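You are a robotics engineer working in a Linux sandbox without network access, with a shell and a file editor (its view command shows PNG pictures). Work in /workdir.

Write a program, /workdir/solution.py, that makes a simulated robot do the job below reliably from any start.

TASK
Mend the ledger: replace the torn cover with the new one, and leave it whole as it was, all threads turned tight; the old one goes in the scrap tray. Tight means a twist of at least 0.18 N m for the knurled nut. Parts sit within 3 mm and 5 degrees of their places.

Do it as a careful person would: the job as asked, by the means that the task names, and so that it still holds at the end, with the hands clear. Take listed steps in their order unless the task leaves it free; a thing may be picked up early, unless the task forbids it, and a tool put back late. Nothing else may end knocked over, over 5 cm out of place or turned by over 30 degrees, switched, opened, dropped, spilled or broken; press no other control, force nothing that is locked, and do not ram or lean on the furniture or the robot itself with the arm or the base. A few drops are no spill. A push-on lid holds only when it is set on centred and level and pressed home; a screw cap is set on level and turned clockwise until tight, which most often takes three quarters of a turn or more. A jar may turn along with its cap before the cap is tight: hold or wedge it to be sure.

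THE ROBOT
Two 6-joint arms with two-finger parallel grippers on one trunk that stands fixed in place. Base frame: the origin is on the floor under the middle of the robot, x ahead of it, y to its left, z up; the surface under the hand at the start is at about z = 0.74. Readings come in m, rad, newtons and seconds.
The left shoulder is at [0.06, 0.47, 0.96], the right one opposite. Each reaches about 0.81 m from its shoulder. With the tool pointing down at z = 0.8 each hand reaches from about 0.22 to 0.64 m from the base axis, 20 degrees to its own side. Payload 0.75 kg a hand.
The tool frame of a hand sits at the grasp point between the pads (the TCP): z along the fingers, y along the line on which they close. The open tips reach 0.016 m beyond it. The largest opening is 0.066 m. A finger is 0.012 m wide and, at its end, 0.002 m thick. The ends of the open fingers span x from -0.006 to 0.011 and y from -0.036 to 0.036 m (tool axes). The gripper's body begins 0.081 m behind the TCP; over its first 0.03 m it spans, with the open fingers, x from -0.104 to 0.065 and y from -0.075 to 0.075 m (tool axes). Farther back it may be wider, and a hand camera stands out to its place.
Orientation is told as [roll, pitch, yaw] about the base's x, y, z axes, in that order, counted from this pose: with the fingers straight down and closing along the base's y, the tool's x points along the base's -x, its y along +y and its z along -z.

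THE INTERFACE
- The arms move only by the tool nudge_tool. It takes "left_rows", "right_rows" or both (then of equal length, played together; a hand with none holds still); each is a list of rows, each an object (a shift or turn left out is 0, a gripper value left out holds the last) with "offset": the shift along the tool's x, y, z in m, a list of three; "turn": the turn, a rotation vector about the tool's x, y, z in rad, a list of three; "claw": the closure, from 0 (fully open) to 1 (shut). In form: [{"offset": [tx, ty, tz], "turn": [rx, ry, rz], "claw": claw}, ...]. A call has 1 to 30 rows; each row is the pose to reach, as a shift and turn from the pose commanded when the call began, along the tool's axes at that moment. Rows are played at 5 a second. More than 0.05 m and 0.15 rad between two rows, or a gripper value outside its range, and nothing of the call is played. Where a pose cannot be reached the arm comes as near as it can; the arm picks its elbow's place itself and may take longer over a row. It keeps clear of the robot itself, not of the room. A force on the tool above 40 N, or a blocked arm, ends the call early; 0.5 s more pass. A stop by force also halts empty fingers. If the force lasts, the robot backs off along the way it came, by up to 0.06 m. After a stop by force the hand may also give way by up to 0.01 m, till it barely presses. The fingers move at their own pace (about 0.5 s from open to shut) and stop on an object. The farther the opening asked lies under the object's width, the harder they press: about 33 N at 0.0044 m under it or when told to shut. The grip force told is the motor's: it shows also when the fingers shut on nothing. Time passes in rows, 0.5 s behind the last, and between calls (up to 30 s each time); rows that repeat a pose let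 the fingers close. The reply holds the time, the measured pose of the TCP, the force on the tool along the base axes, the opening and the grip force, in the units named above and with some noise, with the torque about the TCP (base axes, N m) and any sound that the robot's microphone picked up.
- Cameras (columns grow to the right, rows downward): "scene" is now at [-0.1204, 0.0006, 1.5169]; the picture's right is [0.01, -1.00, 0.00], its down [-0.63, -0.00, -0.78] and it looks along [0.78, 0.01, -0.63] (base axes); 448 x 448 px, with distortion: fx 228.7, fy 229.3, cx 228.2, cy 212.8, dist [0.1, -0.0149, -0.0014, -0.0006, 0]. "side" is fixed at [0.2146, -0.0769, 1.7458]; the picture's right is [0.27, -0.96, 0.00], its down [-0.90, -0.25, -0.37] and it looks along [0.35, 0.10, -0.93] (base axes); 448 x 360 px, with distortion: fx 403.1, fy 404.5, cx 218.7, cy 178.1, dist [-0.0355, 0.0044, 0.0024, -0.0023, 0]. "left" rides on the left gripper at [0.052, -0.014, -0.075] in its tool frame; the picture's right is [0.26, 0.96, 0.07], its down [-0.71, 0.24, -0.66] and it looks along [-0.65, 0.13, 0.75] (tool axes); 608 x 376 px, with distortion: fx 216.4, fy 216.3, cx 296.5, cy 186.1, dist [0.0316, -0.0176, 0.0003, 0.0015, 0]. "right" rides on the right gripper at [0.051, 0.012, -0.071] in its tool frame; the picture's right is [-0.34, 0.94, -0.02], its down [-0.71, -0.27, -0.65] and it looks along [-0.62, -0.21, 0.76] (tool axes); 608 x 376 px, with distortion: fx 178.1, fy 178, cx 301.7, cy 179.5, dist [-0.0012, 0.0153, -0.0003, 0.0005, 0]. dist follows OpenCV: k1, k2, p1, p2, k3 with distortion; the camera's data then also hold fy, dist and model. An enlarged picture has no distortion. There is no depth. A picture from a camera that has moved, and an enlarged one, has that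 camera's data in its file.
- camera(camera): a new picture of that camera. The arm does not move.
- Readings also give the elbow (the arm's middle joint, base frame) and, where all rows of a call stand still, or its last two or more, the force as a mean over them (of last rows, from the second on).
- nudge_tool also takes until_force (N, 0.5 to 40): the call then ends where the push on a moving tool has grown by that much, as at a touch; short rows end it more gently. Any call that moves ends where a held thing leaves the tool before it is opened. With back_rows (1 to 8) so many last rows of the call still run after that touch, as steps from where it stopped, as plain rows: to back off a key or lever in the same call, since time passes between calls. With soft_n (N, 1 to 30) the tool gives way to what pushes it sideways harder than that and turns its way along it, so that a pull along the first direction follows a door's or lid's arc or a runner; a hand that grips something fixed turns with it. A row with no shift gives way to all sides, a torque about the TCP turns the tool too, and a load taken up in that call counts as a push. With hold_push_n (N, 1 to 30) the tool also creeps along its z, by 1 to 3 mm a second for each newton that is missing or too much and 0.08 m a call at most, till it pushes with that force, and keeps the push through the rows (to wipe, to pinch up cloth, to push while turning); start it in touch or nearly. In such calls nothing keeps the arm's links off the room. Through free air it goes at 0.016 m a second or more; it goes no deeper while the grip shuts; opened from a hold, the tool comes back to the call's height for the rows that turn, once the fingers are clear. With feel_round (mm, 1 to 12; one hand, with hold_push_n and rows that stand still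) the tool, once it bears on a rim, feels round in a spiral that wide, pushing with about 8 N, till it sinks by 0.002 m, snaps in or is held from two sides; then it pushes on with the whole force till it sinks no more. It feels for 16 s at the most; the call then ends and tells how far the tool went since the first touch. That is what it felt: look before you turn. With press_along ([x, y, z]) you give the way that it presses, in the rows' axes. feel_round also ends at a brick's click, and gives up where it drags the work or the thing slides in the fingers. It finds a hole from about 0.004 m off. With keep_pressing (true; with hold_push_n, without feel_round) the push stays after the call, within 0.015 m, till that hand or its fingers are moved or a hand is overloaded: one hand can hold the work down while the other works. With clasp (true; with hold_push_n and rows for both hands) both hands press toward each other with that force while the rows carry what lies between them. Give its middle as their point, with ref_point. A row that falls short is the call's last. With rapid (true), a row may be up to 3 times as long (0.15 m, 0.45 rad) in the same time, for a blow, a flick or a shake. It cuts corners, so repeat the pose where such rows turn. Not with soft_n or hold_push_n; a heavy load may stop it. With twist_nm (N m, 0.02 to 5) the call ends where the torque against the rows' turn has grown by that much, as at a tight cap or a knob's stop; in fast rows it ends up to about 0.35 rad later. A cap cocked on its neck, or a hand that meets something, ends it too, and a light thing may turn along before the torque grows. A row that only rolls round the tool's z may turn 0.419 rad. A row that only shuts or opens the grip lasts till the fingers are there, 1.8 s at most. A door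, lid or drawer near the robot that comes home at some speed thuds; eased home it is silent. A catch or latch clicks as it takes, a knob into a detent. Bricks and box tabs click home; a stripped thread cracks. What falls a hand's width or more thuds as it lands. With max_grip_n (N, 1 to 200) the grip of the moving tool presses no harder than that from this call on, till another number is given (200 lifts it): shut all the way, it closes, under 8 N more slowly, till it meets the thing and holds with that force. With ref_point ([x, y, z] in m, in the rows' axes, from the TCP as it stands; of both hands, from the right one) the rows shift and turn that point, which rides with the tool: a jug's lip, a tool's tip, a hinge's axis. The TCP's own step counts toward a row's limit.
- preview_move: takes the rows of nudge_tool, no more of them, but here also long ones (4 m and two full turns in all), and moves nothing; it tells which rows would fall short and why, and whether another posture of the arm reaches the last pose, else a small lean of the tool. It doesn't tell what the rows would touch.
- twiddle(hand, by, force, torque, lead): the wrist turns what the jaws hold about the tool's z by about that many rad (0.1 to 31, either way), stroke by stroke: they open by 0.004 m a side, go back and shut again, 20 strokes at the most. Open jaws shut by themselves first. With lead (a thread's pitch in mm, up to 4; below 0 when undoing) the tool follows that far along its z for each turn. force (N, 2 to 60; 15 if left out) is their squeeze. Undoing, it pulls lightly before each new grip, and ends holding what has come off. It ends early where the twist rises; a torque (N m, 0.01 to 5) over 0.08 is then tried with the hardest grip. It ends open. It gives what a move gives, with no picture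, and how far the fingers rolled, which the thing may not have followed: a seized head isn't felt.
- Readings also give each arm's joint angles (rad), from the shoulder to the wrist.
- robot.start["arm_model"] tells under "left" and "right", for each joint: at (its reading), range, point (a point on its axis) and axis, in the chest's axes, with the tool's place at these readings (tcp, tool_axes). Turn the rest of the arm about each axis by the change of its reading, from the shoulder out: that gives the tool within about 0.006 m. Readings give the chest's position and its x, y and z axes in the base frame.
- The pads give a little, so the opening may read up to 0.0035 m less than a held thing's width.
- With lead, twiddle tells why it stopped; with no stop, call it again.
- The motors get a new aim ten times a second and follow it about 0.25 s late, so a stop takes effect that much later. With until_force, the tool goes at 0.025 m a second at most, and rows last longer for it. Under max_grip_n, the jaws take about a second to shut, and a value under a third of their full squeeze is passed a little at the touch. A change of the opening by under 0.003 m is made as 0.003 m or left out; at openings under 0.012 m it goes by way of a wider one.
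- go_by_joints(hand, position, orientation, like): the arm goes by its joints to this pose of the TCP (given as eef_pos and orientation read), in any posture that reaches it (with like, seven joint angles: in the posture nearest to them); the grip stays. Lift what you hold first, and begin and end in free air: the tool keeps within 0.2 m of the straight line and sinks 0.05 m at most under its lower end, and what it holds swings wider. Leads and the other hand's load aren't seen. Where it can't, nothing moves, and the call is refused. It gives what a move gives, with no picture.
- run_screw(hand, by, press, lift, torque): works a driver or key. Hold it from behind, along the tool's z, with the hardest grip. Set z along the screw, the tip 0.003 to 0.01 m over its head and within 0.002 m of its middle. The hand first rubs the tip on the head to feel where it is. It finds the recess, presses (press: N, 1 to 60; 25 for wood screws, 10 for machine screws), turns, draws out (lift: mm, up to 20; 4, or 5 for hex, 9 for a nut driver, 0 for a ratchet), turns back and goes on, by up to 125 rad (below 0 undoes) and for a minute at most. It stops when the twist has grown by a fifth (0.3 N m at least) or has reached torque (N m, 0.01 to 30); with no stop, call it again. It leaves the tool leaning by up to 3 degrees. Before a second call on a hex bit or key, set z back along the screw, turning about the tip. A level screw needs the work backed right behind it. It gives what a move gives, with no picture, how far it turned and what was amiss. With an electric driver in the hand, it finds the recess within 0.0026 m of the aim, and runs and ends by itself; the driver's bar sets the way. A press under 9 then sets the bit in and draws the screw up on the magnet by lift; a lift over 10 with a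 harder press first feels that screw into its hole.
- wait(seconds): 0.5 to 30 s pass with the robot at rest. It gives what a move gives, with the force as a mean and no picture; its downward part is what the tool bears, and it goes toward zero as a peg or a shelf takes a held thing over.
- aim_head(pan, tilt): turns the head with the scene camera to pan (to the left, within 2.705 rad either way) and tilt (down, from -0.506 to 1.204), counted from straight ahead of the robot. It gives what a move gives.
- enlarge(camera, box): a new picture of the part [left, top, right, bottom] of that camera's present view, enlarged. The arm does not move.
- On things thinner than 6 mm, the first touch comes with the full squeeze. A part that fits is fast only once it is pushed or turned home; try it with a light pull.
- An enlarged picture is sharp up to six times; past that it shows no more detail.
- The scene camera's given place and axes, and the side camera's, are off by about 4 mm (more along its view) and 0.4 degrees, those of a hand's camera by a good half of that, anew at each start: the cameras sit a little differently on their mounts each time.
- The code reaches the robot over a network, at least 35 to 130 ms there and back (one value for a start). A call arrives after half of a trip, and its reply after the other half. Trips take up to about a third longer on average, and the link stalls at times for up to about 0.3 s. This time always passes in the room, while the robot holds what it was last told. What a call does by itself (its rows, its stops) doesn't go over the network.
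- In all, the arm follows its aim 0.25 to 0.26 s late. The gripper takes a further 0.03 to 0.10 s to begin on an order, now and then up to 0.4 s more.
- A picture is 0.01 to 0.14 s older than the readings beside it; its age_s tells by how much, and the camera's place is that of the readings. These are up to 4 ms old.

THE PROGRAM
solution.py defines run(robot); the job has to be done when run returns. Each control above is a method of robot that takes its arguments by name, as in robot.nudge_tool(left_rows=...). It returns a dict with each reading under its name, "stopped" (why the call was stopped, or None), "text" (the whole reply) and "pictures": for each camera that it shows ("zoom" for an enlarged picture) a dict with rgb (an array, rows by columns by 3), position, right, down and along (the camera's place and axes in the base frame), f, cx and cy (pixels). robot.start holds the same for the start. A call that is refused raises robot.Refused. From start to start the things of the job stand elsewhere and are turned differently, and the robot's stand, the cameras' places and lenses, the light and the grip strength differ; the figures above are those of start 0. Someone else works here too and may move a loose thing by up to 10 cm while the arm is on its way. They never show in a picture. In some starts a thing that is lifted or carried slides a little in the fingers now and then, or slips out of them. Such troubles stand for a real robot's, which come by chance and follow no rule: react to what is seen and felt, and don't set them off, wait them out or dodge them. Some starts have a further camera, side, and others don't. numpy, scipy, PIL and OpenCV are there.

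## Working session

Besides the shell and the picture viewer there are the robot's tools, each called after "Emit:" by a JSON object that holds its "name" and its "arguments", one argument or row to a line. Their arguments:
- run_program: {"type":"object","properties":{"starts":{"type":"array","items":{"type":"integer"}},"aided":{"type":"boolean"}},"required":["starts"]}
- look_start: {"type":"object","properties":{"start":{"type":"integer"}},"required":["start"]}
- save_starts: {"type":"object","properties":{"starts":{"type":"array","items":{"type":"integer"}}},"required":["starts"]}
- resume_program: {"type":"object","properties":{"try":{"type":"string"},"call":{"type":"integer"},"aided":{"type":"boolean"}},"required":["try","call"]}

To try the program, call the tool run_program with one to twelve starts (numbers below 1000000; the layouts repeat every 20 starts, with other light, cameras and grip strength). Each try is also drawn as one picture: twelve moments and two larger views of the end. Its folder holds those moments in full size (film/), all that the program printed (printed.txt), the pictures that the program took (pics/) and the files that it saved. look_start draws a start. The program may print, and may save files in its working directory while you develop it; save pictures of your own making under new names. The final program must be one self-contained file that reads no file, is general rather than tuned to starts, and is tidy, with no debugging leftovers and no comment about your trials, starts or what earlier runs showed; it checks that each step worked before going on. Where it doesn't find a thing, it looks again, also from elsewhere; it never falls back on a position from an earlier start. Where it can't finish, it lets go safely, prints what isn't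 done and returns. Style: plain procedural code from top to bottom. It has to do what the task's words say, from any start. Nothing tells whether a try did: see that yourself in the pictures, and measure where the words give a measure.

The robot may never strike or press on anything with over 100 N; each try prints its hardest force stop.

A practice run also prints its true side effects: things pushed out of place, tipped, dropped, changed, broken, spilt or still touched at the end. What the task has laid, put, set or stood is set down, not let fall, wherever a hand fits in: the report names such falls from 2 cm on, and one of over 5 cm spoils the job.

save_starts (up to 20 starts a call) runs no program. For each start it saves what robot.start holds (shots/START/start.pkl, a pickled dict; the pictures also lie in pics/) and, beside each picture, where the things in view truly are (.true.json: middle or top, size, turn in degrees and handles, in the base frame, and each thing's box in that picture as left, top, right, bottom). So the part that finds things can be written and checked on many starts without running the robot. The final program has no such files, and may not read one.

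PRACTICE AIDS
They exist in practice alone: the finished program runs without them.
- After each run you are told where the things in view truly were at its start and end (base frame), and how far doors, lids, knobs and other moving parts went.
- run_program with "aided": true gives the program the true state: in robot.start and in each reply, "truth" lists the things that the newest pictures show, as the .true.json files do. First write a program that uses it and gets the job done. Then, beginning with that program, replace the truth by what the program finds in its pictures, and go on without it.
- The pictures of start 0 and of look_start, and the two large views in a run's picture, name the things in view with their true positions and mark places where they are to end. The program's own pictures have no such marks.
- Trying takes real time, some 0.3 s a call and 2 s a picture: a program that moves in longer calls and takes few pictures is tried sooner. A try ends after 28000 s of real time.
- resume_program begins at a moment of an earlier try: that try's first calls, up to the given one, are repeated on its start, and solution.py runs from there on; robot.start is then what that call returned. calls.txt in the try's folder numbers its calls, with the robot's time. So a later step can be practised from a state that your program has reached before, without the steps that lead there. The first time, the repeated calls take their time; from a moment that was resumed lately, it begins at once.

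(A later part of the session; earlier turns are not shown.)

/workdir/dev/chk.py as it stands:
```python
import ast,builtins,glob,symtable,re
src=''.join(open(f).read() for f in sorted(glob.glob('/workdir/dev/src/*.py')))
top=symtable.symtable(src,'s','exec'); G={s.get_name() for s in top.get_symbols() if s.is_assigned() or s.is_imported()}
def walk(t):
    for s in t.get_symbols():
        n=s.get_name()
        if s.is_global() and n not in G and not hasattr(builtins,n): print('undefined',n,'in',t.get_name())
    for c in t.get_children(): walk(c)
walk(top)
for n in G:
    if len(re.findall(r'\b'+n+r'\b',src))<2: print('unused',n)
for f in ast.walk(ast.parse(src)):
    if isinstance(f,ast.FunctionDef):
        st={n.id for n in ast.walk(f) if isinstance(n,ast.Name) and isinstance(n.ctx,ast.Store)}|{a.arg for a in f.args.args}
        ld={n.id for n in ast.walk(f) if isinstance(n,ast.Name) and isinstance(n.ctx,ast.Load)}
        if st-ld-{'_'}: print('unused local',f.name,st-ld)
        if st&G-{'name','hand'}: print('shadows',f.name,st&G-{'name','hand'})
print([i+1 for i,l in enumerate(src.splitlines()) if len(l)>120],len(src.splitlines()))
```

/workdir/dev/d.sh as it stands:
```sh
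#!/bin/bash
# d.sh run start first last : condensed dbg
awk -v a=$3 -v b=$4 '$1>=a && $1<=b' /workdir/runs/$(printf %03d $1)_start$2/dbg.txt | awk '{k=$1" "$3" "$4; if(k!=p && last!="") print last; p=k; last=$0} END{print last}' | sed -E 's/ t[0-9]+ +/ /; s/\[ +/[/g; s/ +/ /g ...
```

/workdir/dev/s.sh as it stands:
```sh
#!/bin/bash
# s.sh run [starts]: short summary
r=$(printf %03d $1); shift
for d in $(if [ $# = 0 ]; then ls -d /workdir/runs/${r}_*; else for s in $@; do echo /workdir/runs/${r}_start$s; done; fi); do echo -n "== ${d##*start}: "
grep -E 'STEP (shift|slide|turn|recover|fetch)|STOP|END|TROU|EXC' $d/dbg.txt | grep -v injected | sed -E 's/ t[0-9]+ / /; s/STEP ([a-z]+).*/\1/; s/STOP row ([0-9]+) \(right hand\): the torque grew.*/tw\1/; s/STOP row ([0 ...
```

Emit:
{"name": "run_program", "arguments": {
  "starts": [52,55],
  "aided": true
}}

```text
start 52: the program ran to its end; ended at 1366 s after 931 calls; force stops 0; side effects: none; picture: runs/045_start52/film.png
truly, at the start (base frame, m): back board middle [0.453, -0.012, 0.767], turned -103.0 degrees; page section middle [0.452, -0.013, 0.748], turned -103.0 degrees; page section middle [0.452, -0.013, 0.757], turned -103.0 degrees; page section middle [0.452, -0.013, 0.765], turned -103.0 degrees; new cover middle [0.408, -0.293, 0.748], turned -93.0 degrees; knurled nut middle [0.38, -0.057, 0.792], turned -103.0 degrees; knurled nut middle [0.497, -0.085, 0.793], turned -158.0 degrees; torn cover middle [0.453, -0.012, 0.777], turned -103.0 degrees; scrap tray top [0.511, 0.241, 0.744], turned -98.0 degrees; scrap tray middle [0.511, 0.241, 0.759], turned -98.0 degrees
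truly, at the end (base frame, m): back board middle [0.455, -0.012, 0.767], turned -103.0 degrees; page section middle [0.455, -0.013, 0.748], turned -103.0 degrees; page section middle [0.455, -0.013, 0.757], turned -103.0 degrees; page section middle [0.455, -0.013, 0.765], turned -103.0 degrees; new cover middle [0.455, -0.013, 0.777], turned -103.0 degrees; knurled nut middle [0.383, -0.058, 0.792], turned -69.0 degrees; knurled nut middle [0.499, -0.085, 0.792], turned -139.0 degrees; torn cover middle [0.512, 0.242, 0.752], turned 83.0 degrees; scrap tray top [0.511, 0.241, 0.744], turned -98.0 degrees; guide card middle [0.382, 0.578, 0.797], turned -93.0 degrees; guide card middle [0.384, 0.617, 0.797], turned -93.0 degrees; guide card middle [0.386, 0.656, 0.797], turned -93.0 degrees; guide card middle [0.388, 0.695, 0.797], turned -93.0 degrees; guide card middle [0.39, 0.734, 0.797], turned -93.0 degrees; guide stand middle [0.388, 0.695, 0.754], turned -93.0 degrees; partition middle [0.513, -0.668, 0.823], turned -93.0 degrees

start 55: the program ran to its end; ended at 1276 s after 925 calls; force stops 0; side effects: none; picture: runs/045_start55/film.png
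truly, at the start (base frame, m): back board middle [0.466, -0.163, 0.76], turned -142.0 degrees; page section middle [0.465, -0.165, 0.741], turned -142.0 degrees; page section middle [0.465, -0.165, 0.75], turned -142.0 degrees; page section middle [0.465, -0.164, 0.758], turned -142.0 degrees; new cover middle [0.445, -0.294, 0.738], turned -104.0 degrees; knurled nut middle [0.383, -0.154, 0.785], turned 51.0 degrees; knurled nut middle [0.456, -0.246, 0.786], turned -142.0 degrees; torn cover middle [0.467, -0.163, 0.77], turned -142.0 degrees; scrap tray top [0.525, 0.177, 0.735], turned -102.0 degrees; partition middle [0.531, -0.655, 0.814], turned -96.0 degrees; partition middle [0.577, -0.661, 0.814], turned -96.0 degrees; grooved shelf middle [0.363, -0.714, 0.75], turned -96.0 degrees; partition stand middle [0.547, -0.725, 0.743], turned -96.0 degrees; partition middle [0.518, -0.79, 0.814], turned -96.0 degrees; scrap tray middle [0.525, 0.177, 0.748], turned -102.0 degrees
truly, at the end (base frame, m): back board middle [0.451, -0.168, 0.757], turned -144.0 degrees; page section middle [0.449, -0.169, 0.738], turned -144.0 degrees; page section middle [0.449, -0.168, 0.747], turned -144.0 degrees; page section middle [0.45, -0.168, 0.756], turned -144.0 degrees; new cover middle [0.451, -0.168, 0.767], turned -145.0 degrees; knurled nut middle [0.368, -0.155, 0.782], turned -3.0 degrees; knurled nut middle [0.437, -0.251, 0.782], turned 121.0 degrees; torn cover middle [0.525, 0.177, 0.742], turned 78.0 degrees; scrap tray top [0.525, 0.177, 0.735], turned -102.0 degrees; guide card middle [0.464, 0.609, 0.781], turned -96.0 degrees; guide card middle [0.468, 0.643, 0.781], turned -96.0 degrees; guide card middle [0.471, 0.677, 0.781], turned -96.0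 degrees; partition middle [0.531, -0.655, 0.814], turned -96.0 degrees; grooved shelf middle [0.363, -0.714, 0.75], turned -96.0 degrees; guide card middle [0.475, 0.711, 0.781], turned -96.0 degrees; guide card middle [0.478, 0.745, 0.781], turned -96.0 degrees
```

```bash
cd /workdir/dev && ./s.sh 45; python v.py 45 52 300 350 'lift_cover|change_grasp' | cut -c1-110 | tail -32; ./d.sh 45 55 268 345 | grep -v tray| cut -c1-100; python v.py 45 55 270 340 xx | tail -14 | cut -c1-100
```

```text
== 52: 90 shift|905 shift|931 END real 1299 cpu 56|
== 55: 90 slide|925 END real 1280 cpu 48|
    300 TRUE back [ 438  -37  767 -106    0] new  [ 408 -293  748  -93    0] knur [ 312 -147  747    0    0] k
304 lift_cover>glide r [ 415.3 -101.8  825.4] F [ 1  0 -8] Mz 0.06 w 31.1 
    304 TRUE torn [ 436  -40  812 -106    1]
307 lift_cover>glide r [ 413.6 -103.3  840. ] F [ 0 -1 -8] Mz -0.01 w 31.1 
    307 TRUE torn [ 434  -41  826 -106    1]
    308 TRUE torn [ 435  -40  829 -106    1]
310 change_grasp>glide r [430.9 -50.2 809.1] F [1 0 2] Mz -0.01 w 31.1 
    310 TRUE torn [ 452   12  796 -106    0]
311 touch_down>glide r [430.6 -50.7 794.9] F [2 1 1] Mz -0.04 w 31.1 
    311 TRUE torn [ 452   12  782 -106    0]
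312 touch_down>creep r [431.2 -49.3 790. ] F [-5 -5  4] Mz -0.11 w 31.4 
    312 TRUE torn [ 452   13  778 -106    0]
313 change_grasp>touch_down r [431.2 -49.2 790.2] F [3 4 0] Mz -0.03 w 31.1 
314 let_go>set_opening r [430.3 -49.2 790.2] F [-5 -5  0] Mz 0.0 w 47.3 
315 take_cover>set_opening r [430.3 -49.2 790.2] F [1 0 0] Mz 0.05 w 47.3 
316 withdraw>glide r [430.2 -49.9 857.9] F [ 0  1 -5] Mz 0.02 w 47.3 
317 move_over>travel r [341.6 -23.2 864. ] F [ 6 14 -3] Mz 0.01 w 47.3 
318 move_over>glide r [342.3 -24.  854.6] F [1 2 3] Mz 0.03 w 47.3 
321 take_cover>glide r [372.3 -32.1 796.5] F [ -6 -11   3] Mz -0.01 w 47.3 
322 settle>creep r [374.4 -31.5 795.4] F [ 0 -1  3] Mz 0.05 w 47.3 
323 settle>creep r [373.  -32.  794.8] F [0 0 2] Mz -0.06 w 47.3 
324 settle>creep r [373.5 -33.5 793.3] F [-2 -7  2] Mz 0.11 w 47.3 
325 grip>set_opening r [372.6 -34.1 793.3] F [-4 -7  0] Mz 0.09 w 31.1 
326 lift_cover>glide r [370.2 -35.4 827. ] F [ 1  0 -8] Mz -0.01 w 31.1 
    326 TRUE torn [ 449   10  810 -106    1]
329 lift_cover>glide r [368.9 -38.6 842. ] F [ 6 11 -7] Mz -0.06 w 31.1 
    329 TRUE torn [ 448    7  825 -106    1]
    332 TRUE torn [422   2 834   0   0]
    349 TRUE torn [468 140 823  82   1]
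269 fit new 0.80 225 d [-0. -0. 0.] [0. 0. 0.] -> [380.3 -441.2 734.8] -13.5 0.0
269 STEP scrap_torn_cover
276 fit ledger+ 0.90 194 d [-0. -0. 0.] [0. 0. -0.] -> [403.1 -201.1 736.5] -52.2 0.8
278 fit new 0.80 225 d [-0. 0. 0.] [0. 0. 0.] -> [380.3 -441.2 734.8] -13.5 0.0
283 fit ledger+ 0.57 99 d [1.4 0.9 -0.2] [-0. -0. 0.4] -> [404.6 -201.8 735. ] -51.7 0.1
290 fit torn 0.82 99 d [-0.5 0.2 0.5] [0.4 -0. -0.2] -> [402.1 -202.7 801.9] -51.8 0.2
293 fit torn 0.75 99 d [-0.2 -0.5 -0.2] [-0. -0. -0.] -> [400.3 -203.9 817. ] -51.8 0.7
304 fit torn 0.69 99 d [0.2 0.1 -0.6] [-0.6 0.2 -0.1] -> [445.5 -169.7 764.4] -51.8 0.2
310 fit torn 0.85 99 d [0.8 1.5 0.2] [0.4 -0.4 -0.2] -> [444.1 -170.1 799.2] -52.2 0.5
313 fit torn 0.87 99 d [-0.1 -0. 0.3] [-0.1 0.1 -0.1] -> [441.4 -170.2 816.7] -52.3 1.0
317 fit torn 0.75 99 d [-0.4 -0.4 -0.3] [-0.1 0. -0.1] -> [478. -2.1 821.8] 90.2 0.7
322 fit torn 0.75 99 d [0.6 0.5 1.1] [0.3 -0.1 0. ] -> [478. -1.7 822.8] 90.1 0.7
331 fit torn 0.89 99 d [-1.6 -0.4 -0.9] [0.1 0.5 -0.2] -> [478.3 -2.1 821. ] 89.7 0.9
336 fit torn 0.73 99 d [0.4 0.2 -0.4] [0. -0.2 -0.1] -> [470.7 139.7 812.5] 168.3 0.6
341 STEP scrap_torn_cover
    270 TRUE back [ 463 -166  757 -142    0] new  [ 404 -383  738 -104    0] knur [ 586 -421  738   
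    288 TRUE torn [ 461 -167  804 -142    0]
    291 TRUE torn [ 460 -168  819 -142    1]
    294 TRUE torn [ 503 -134  785 -142    1]
    295 TRUE torn [ 503 -135  770 -142    1]
    296 TRUE torn [ 504 -134  767 -142    0]
    308 TRUE torn [ 503 -134  801 -143    1]
    311 TRUE torn [ 500 -135  818 -143    1]
    314 TRUE torn [442   5 822 -18   1]
    315 TRUE torn [430  -3 825   0   1]
    332 TRUE torn [471  79 815  78   1]
    337 TRUE torn [521 180 780  79   1]
    338 TRUE torn [523 179 744  78   1]
```

```bash
cd /workdir/dev && ls && wc -l src/*.py && python chk.py && cat mk.py && cat s.sh d.sh
```

```text
Tnew.pkl
base.py
cal9.pkl
chk.py
d.sh
e.py
e1.py
e2.py
e3.py
e4.py
e5.py
e6.py
ed.py
lib.py
mk.py
off.py
old_j_steps.py
resume.pkl
s.sh
sol.py
src
src_bak34
src_bak44
t.py
t1.py
t10.py
t11.pkl
t11.py
t12.py
t13.py
t14.py
t15.py
t16.py
t17.py
t18.py
t19.py
t2.py
t20.py
t21.py
t22.py
t3.py
t4.py
t5.py
t6.py
t7.py
t8.py
t9.py
true5.pkl
v.py
vf.py
vj.py
vk.py
vl.py
vm.py
vs.py
vt.py
wrap.py
x1.py
x10.py
x11.py
x2.py
x3.py
x4.py
x5.py
x6.py
x7.py
x8.py
x9.py
   75 src/a_geometry.py
   69 src/b_shapes.py
  248 src/c_vision.py
  130 src/d_arm.py
  154 src/e_motion.py
  189 src/f_find.py
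  151 src/g_calibrate.py
  142 src/h_handling.py
   94 src/i_room.py
  200 src/j_nuts.py
  123 src/jj_fallen.py
  258 src/k_covers.py
   78 src/l_job.py
 1911 total
unused run
[] 1911
# mk.py [exp.py|-|final] [run start call]
import sys,glob,pickle
src=''.join(open(f).read() for f in sorted(glob.glob('/workdir/dev/src/*.py')))
a=sys.argv[1:] or ['-']
if a[0]!='final':
    res=None
    if len(a)>1:
        L=pickle.load(open(f'/workdir/runs/{int(a[1]):03d}_start{a[2]}/log.pkl','rb')); res='/workdir/dev/resume.pkl'
        pickle.dump(L[int(a[3])][3],open(res,'wb')); print(L[int(a[3])][0],L[int(a[3])][2].get('t'))
    src+=open('/workdir/dev/wrap.py').read()+f'RESUME={res!r}\nRESUME_N={int(a[3]) if res else 0}\n'
    if a[0]!='-': src+=open('/workdir/dev/'+a[0]).read()
compile(src,'s','exec')
open('/workdir/solution.py','w').write(src.rstrip()+'\n')
#!/bin/bash
# s.sh run [starts]: short summary
r=$(printf %03d $1); shift
for d in $(if [ $# = 0 ]; then ls -d /workdir/runs/${r}_*; else for s in $@; do echo /workdir/runs/${r}_start$s; done; fi); do echo -n "== ${d##*start}: "
grep -E 'STEP (shift|slide|turn|recover|fetch)|STOP|END|TROU|EXC' $d/dbg.txt | grep -v injected | sed -E 's/ t[0-9]+ / /; s/STEP ([a-z]+).*/\1/; s/STOP row ([0-9]+) \(right hand\): the torque grew.*/tw\1/; s/STOP row ([0-9]+).*left the tool.*/lost\1/; s/STOP row.*force on.*/FORCE/; s/TROUBLE.*>([a-z_]+>[a-z_]+>[a-z_]+)$/T:\1/' | cut -c1-200 | tr '\n' '|'; echo; done
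#!/bin/bash
# d.sh run start first last : condensed dbg
awk -v a=$3 -v b=$4 '$1>=a && $1<=b' /workdir/runs/$(printf %03d $1)_start$2/dbg.txt | awk '{k=$1" "$3" "$4; if(k!=p && last!="") print last; p=k; last=$0} END{print last}' | sed -E 's/ t[0-9]+ +/ /; s/\[ +/[/g; s/ +/ /g' | cut -c1-150
```

```bash
cd /workdir/dev && cat src/a_*.py src/b_*.py src/c_*.py
```

```text
"""Mend the ledger: swap its torn cover for the new one and screw it shut again.

Poses are 4 x 4 matrices in the base frame. The frame of a cover and of the
ledger lies under the middle of the spine, with x along the spine, y toward the
free edge of the board and z up.
"""
import cv2
import numpy as np
from scipy.linalg import expm
from scipy.optimize import least_squares
from scipy.spatial.transform import Rotation

UP = np.array([0.0, 0.0, 1.0])


# ---------------------------------------------------------------- geometry

def pose_of(shift=(0, 0, 0), turn=(0, 0, 0)):
    pose = np.eye(4)
    pose[:3, :3] = cv2.Rodrigues(np.array(turn, float))[0]
    pose[:3, 3] = shift
    return pose


def at(x=0.0, y=0.0, z=0.0):
    return pose_of((x, y, z))


def about(x=0.0, y=0.0, z=0.0):
    return pose_of(turn=(x, y, z))


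def inv(pose):
    return np.linalg.inv(pose)


def norm(vectors):
    return np.linalg.norm(vectors, axis=-1)


def unit(vectors):
    return vectors / (norm(vectors)[..., None] + 1e-12)


def carry(pose, points):
    return np.asarray(points) @ pose[:3, :3].T + pose[:3, 3]


def turn_of(pose):
    return Rotation.from_matrix(pose[:3, :3]).as_rotvec()


def yaw_of(pose):
    return np.arctan2(pose[1, 0], pose[0, 0])


def tilt_of(pose):
    return np.arccos(np.clip(pose[2, 2], -1, 1))


def wrap(angle):
    return (angle + np.pi) % (2 * np.pi) - np.pi


def level(pose):
    return at(*pose[:3, 3]) @ about(z=yaw_of(pose))


def between(first, last, share):
    step = inv(first) @ last
    return first @ pose_of(share * step[:3, 3], share * turn_of(step))


DOWN = about(y=np.pi)


# ---------------------------------------------------------------- the things

POST_X = (-0.062, 0.062)
BLOCK_TOP = 0.031
SPINE_TOP = 0.016
NUT_TOP = 0.0145
NUT_MIDDLE = np.array([0.0, 0.0, 0.0062])
THREAD_START = 0.0055
POST_TIP = 0.0095
TRAY_RIM = 0.0375
COVER_MIDDLE = (0.0, 0.064, 0.0)

GREY = (140, 140, 140)
BRASS = (205, 160, 45)
RED = (125, 35, 42)
BROWN = (138, 102, 76)
CREAM = (190, 172, 135)


def block(x0, x1, y0, y1, z0, z1):
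    return np.array([(x, y, z) for x in (x0, x1) for y in (y0, y1) for z in (z0, z1)])


def drum(radius, z0, z1):
    angles = np.arange(32) * np.pi / 16
    return np.array([(radius * np.cos(a), radius * np.sin(a), z) for a in angles for z in (z0, z1)])


def cover_shape(board, border, label, spine, patches):
    top = 0.004
    parts = [(block(-0.1125, 0.1125, 0.0, 0.144, 0, top), board, 1),
             (block(-0.102, 0.102, 0.026, 0.134, top, top), border, 0),
             (block(-0.0931, 0.0932, 0.0351, 0.125, top, top), board, 0.5),
             (block(-0.0598, -0.0392, 0.0426, 0.1175, top, top), label, 1)]
    parts += [(np.array([(x, y, top) for x, y in patch]), label, 0) for patch in patches]
    parts += [(block(-0.1121, 0.1121, -0.016, 0.016, 0, SPINE_TOP), spine, 1),
              (block(-0.1121, 0.1121, 0.016, 0.0165, top, SPINE_TOP), spine, 0)]
    parts += [(drum(0.0036, SPINE_TOP, SPINE_TOP) + (x, 0, 0), (22, 18, 18), 1) for x in POST_X]
    return parts


# A shape is a list of convex parts from the bottom up: corners, colour, weight of its outline.
SHAPES = {
    "tray": [(block(-0.14, 0.14, -0.112, 0.112, 0, TRAY_RIM), (108, 108, 109), 0.1),
             (block(-0.14, 0.14, -0.112, 0.112, TRAY_RIM, TRAY_RIM), GREY, 0.5),
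             (block(-0.137, 0.137, -0.109, 0.109, TRAY_RIM, TRAY_RIM), (108, 108, 109), 1)],
    "new": cover_shape(RED, (175, 100, 62), (228, 222, 210), (62, 54, 54), []),
    "torn": cover_shape(BROWN, (148, 120, 80), CREAM, (114, 95, 82),
                        [[(0.1125, 0.144), (0.1125, 0.075), (0.01, 0.144)],
                         [(-0.1125, 0.144), (-0.1125, 0.108), (-0.07, 0.144)]]),
    "ledger": [(block(-0.1125, 0.1125, -0.016, 0.144, 0, 0.004), (95, 35, 45), 0.5),
               (block(-0.109, 0.109, -0.0157, 0.139, 0.004, BLOCK_TOP), (185, 175, 158), 0.5)],
}
for index in (0, 1):
    for kind, foot in (("tip", 0.0), ("post", -SPINE_TOP)):
        SHAPES[f"{kind}{index}"] = [(np.vstack([drum(0.003, foot, 0.0075), drum(0.00185, 0, POST_TIP)]), BRASS, 0.4)]
    SHAPES[f"nut{index}"] = [(np.vstack([drum(0.0133, 0.0005, 0.0118), drum(0.0113, 0, NUT_TOP)]), BRASS, 0.4)]

# Things hide each other in the order of their heights with this added.
LAYER = {"tray": -0.1, "ledger": 0.018, "torn": 0.008, "nut0": 0.003, "nut1": 0.003}

place = {}
size = {name: np.ones(3) for name in SHAPES}

LABELS = {"tray": "scrap tray", "new": "new cover", "torn": "torn cover", "ledger": "ledger",
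          "post0": "first post", "post1": "second post", "tip0": "first post's tip", "tip1": "second post's tip",
          "nut0": "first nut", "nut1": "second nut"}


# ---------------------------------------------------------------- seeing

def tone(colour):
    return np.log(np.asarray(colour, np.float32) + 15)


def view_of(picture):
    """A picture with its lens and the camera's pose as they are told."""
    pose = np.eye(4)
    pose[:3] = np.transpose([picture[key] for key in ("right", "down", "along", "position")])
    return {"tone": tone(picture["rgb"]), "pose": pose, "dist": picture.get("dist", [0] * 5),
            "focal": np.array([picture["f"], picture.get("fy", picture["f"])]),
            "middle": np.array([picture["cx"], picture["cy"]]),
            "clear": np.pad(np.ones(np.subtract(picture["rgb"].shape[:2], 6), np.float32), 3)}


def pixels(view, points, pose=None):
    local = carry(inv(view["pose"] if pose is None else pose), points)
    depth = np.maximum(local[..., 2], 0.35 * np.hypot(local[..., 0], local[..., 1]))
    x, y = local[..., 0] / depth, local[..., 1] / depth
    k1, k2, p1, p2, k3 = view["dist"]
    r = np.minimum(x * x + y * y, 3.0)
    swell = 1 + r * (k1 + r * (k2 + r * k3))
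    bent = np.stack([x * swell + 2 * p1 * x * y + p2 * (r + 2 * x * x),
                     y * swell + 2 * p2 * x * y + p1 * (r + 2 * y * y)], -1)
    return bent * view["focal"] + view["middle"]


def sample(image, spots):
    spots = spots.astype(np.float32)
    return cv2.remap(image, spots[..., 0], spots[..., 1], cv2.INTER_LINEAR)


def shadow(points, eye, height):
    """Where the sight lines through the points meet a level plane."""
    drop = np.maximum(eye[2] - points[..., 2:], 0.002)
    return eye[:2] + (points[..., :2] - eye[:2]) * (eye[2] - height) / drop


def outlines(places, eye):
    """The outline of each part as the eye sees it, in the order in which they cover each other."""
    found = []
    for name in sorted(places, key=lambda n: places[n][2, 3] + LAYER.get(n, 0)):
        for corners, colour, weight in SHAPES[name]:
            corners = carry(places[name], corners * size[name])
            hull = cv2.convexHull(shadow(corners, eye, eye[2] - 1).astype(np.float32), returnPoints=False)
            found.append((name, corners[hull[:, 0]], tone(colour), weight))
    return found


def expected_edges(view, names, places):
    """Points on the visible outlines of the named things, with the change of colour across each."""
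    eye = view["pose"][:3, 3]
    parts = outlines(places, eye)
    rows = []
    for number, (name, ring, _, weight) in enumerate(parts):
        if name in names and weight:
            steps = np.roll(ring, -1, 0) - ring
            lengths = np.r_[0, np.cumsum(norm(steps))]
            gap = max(7 * norm(ring.mean(0) - eye) / view["focal"][0], lengths[-1] / 160)
            marks = np.arange(gap / 2, lengths[-1], gap)
            side = np.searchsorted(lengths, marks) - 1
            along = unit(steps)[side]
            rows.append(np.c_[ring[side] + along * (marks - lengths[side])[:, None], along,
                              np.tile([number, weight, gap], (len(marks), 1))])
    rows = np.vstack(rows)
    points, along, owner = rows[:, :3], rows[:, 3:6], rows[:, 6].astype(int)
    outward = unit(np.cross(points - eye, along))
    pixel = norm(points - eye)[:, None] / view["focal"][0]
    rays = np.array([points + step * pixel * outward for step in (-0.3, 2, -3.5)]) - eye
    seen = np.full(rays.shape[:2], -1)
    for number, (_, ring, _, _) in enumerate(parts):
        walls = np.cross(ring - eye, np.roll(ring, -1, 0) - ring)
        seen[(rays @ walls.T <= 0).all(-1)] = number
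    colours = np.array([part[2] for part in parts] + [tone(GREY)])
    change = colours[seen[1]] - colours[owner]
    shiny = (colours[owner] == tone(BRASS)).all(1)
    change[shiny] -= change[shiny].mean(1, keepdims=True)
    spots = pixels(view, points)
    spacing = (pixels(view, points + 0.01 * rows[:, 8:] * along) - spots) / 0.01
    things = np.array([part[0] for part in parts])
    sliver = (seen[2] > owner) & ~np.isin(things[seen[2]], list(names))
    keep = ((seen[0] == owner) & (seen[1] < owner) & ~sliver & (norm(change) > 0.12)
            & (unit(points - eye) @ view["pose"][:3, 2] > 0.55) & (sample(view["clear"], spots[None])[0] > 0.99))
    edges = {"point": points, "along": along, "change": change, "pixel": pixel[:, 0], "name": things[owner],
             "normal": unit(spacing)[:, ::-1] * (-1, 1), "weight": rows[:, 7] * np.minimum(norm(spacing) / 5, 1)}
    return {key: value[keep] for key, value in edges.items()}


def freedom(pose, shifts=(0, 0, 0), turns=(0, 0, 0), stretches=()):
    """The ways in which a thing may be off, along the axes of the pose, each at its likely extent."""
    ways = [np.diag([*stretch, 0.0]) for stretch in stretches]
    for axis, shift, turn in zip(np.eye(3), shifts, turns):
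        sliding, turning = np.zeros((2, 4, 4))
        sliding[:3, 3] = shift * axis
        turning[:3, :3] = turn * np.cross(np.eye(3), axis)
        ways += [way for way in (sliding, turning) if way.any()]
    return [pose @ way @ inv(pose) for way in ways]


def moved(places, names, ways, amounts):
    motion = expm(np.tensordot(amounts, ways, 1))
    return {name: motion @ pose if name in names else pose for name, pose in places.items()}


def narrow_down(score, sway, spread):
    """Search by ever tighter random trials; score is told how many pixels the trials still scatter."""
    chance = np.random.default_rng(0)
    best = np.zeros(len(spread))
    for count in (1500, 800, 600, 400, 400, 300, 300, 300, 300, 300):
        scatter = np.sqrt((sway @ spread * sway).sum(1).mean())
        if scatter < 0.8:
            break
        trials = chance.multivariate_normal(best, spread, count)
        elite = trials[np.argsort(-score(trials, scatter))[:25]]
        best, spread = elite[:6].mean(0), np.cov(elite.T) + 0.12 * spread
    return best


def sway_of(view, edges, ways):
    """How many pixels each way moves each edge point across its edge."""
    points = edges["point"]
    return np.transpose([((pixels(view, points + 0.01 * carry(way, points)) - pixels(view, points))
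                          * edges["normal"]).sum(1) / 0.01 for way in ways])


def likeness(change, wanted):
    return 2 * (change * wanted).sum(-1) / (norm(change) ** 2 + norm(wanted) ** 2 + 0.02)


def fit_colours(view, edges, ways):
    """The coarse stage: bring the right colours to the two sides of each edge."""
    edges = {key: value[::1 + len(value) // 130] for key, value in edges.items()}
    pixel = np.median(edges["pixel"])

    def score(trials, scatter):
        reach = max(min(0.7 * scatter, 0.008 / pixel), 2)
        motions = np.tensordot(trials, ways, 1)
        motions = np.eye(4) + motions + motions @ motions / 2
        spots = pixels(view, edges["point"] @ motions[:, :3, :3].transpose(0, 2, 1) + motions[:, None, :3, 3])
        outside, inside = spots + reach * edges["normal"], spots - reach * edges["normal"]
        image = cv2.GaussianBlur(view["tone"], (0, 0), 0.4 * reach)
        alike = likeness(sample(image, outside) - sample(image, inside), edges["change"])
        clear = sample(view["clear"], outside) * sample(view["clear"], inside)
        return (alike * clear + 0.2 * (1 - clear)).mean(1) - 0.003 * norm(trials) ** 2

    return narrow_down(score, sway_of(view, edges, ways), np.eye(len(ways)))


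def edge_strength(view, edges, span):
    """How sharply the colour changes the expected way, by half pixels across each edge."""
    offsets = np.arange(-span - 0.75, span + 0.8, 0.5)
    normal = edges["normal"][:, None]
    lines = pixels(view, edges["point"])[:, None] + normal * offsets[:, None]
    profile = np.exp([sample(view["tone"], lines + k * normal[..., ::-1] * (1, -1)) for k in range(-2, 3)]).mean(0)
    profile /= cv2.blur(profile, (17, 1))
    slope = ((profile[:, 3:] - profile[:, :-3]) * unit(edges["change"])[:, None]).sum(-1)
    return slope / (0.02 + 0.1 * norm(edges["change"])[:, None])


def fit_lines(view, edges, ways):
    """The middle stage: lay as many edge points as possible on sharp edges nearby."""
    span = 20
    strength = np.maximum(edge_strength(view, edges, span), 0).astype(np.float32)
    strength = strength ** 2 / (strength ** 2 + 4)
    sway = sway_of(view, edges, ways)
    weights = np.sqrt(edges["weight"])

    def score(trials, scatter):
        width = 1 + 2 * int(0.7 * scatter)
        wide = cv2.blur(cv2.dilate(strength, np.ones((1, width))), (width, 1))
        columns = np.clip(np.rint(2 * (trials @ sway.T + span)), 0, 4 * span).astype(int)
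        return wide[np.arange(len(sway)), columns] @ weights / weights.sum() - 0.002 * norm(trials) ** 2

    return narrow_down(score, sway, inv(np.eye(len(ways)) + sway.T @ sway / len(sway) / 3 ** 2))


def match_edges(view, edges, span):
    """For each edge point, how many pixels off the picture's edge lies, and whether there is one."""
    strength = edge_strength(view, edges, span + 0.5)
    offsets = np.arange(-span, span + 0.1, 0.5)
    before, peak, after = strength[:, :-2], strength[:, 1:-1], strength[:, 2:]
    merit = peak * (peak > 1) * (peak >= before) * (peak > after) * np.exp(-(offsets / span) ** 2)
    pick = np.arange(len(peak)), merit.argmax(1)
    bend = np.minimum(before[pick] + after[pick] - 2 * peak[pick], -1e-6)
    found = merit[pick] > 0
    return np.where(found, offsets[pick[1]] + 0.25 * (before[pick] - after[pick]) / bend, span), found


def edge_noise(edges):
    return np.hypot(0.45, 0.00015 / edges["pixel"])


def fit(views, names, ways, places, start=0.0):
    """Move the named things together till their outlines lie on those in the pictures.

    Returns the new places, the share of the expected edge points that were found, and their number.
    Half of the share goes by the direction in which the edges match worst.
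    """
    amounts = np.zeros(len(ways)) + start
    for stage in (fit_colours, fit_lines):
        edges = expected_edges(views[0], names, moved(places, names, ways, amounts))
        if len(edges["point"]) < 6:
            return places, 0.0, 0
        amounts += stage(views[0], edges, ways)
    for span in (4, 3, 3):
        rows = []
        for view in views:
            edges = expected_edges(view, names, moved(places, names, ways, amounts))
            if len(edges["point"]):
                gaps, found = match_edges(view, edges, span)
                rows.append(np.c_[np.c_[sway_of(view, edges, ways), gaps] / edge_noise(edges)[:, None],
                                  found, edges["weight"], edges["along"][:, :2]])
        if not rows:
            return places, 0.0, 0
        rows = np.vstack(rows)
        sway, (gaps, found, weights), along = rows[:, :-5], rows[:, -5:-2].T, rows[:, -2:]
        step = np.zeros(len(ways))
        for width in (span, 0.7 * span, 2, 2):
            trust = sway.T * 0.3 * found * weights / (1 + ((gaps - sway @ step) / width) ** 2) ** 2
            step = np.linalg.solve(trust @ sway + np.eye(len(ways)), trust @ gaps - amounts)
        amounts += step
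    matched = found * np.clip(1.5 - abs(gaps - sway @ step) / 3, 0, 1)
    share = np.average(matched, weights=weights)
    extent = np.eye(2) + along.T * weights @ along
    weakest = np.linalg.eigvals(inv(extent) @ (share * np.eye(2) + along.T * weights * matched @ along)).real.min()
    return moved(places, names, ways, amounts), (share + weakest) / 2, weights.sum()


def best_fit(view, names, ways):
    """The best of several fits from different beginnings, and its share; one that needs more play counts less."""
    chance = np.random.default_rng(0)
    best = (place, 0.0)
    for wider, scatter in [(1, 0)] + [(1, 1)] * 7 + [(3, 0)] + [(3, 0.6)] * 5:
        if best[1] < 0.75:
            start = chance.normal(0, scatter, len(ways))
            places, share, count = fit([view], names, np.multiply(ways, wider), place, start)
            best = max(best, (places, share * (count > 15) - 0.04 * (wider - 1)), key=lambda entry: entry[1])
    return best


def accept(places):
    """Take over fitted places; a stretch in them goes into the thing's size."""
    for name, pose in places.items():
        stretch = norm(pose[:3, :3].T)
        size[name] = size[name] * stretch
        place[name] = pose_of(pose[:3, 3], turn_of(pose[:3, :3] / stretch))
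```

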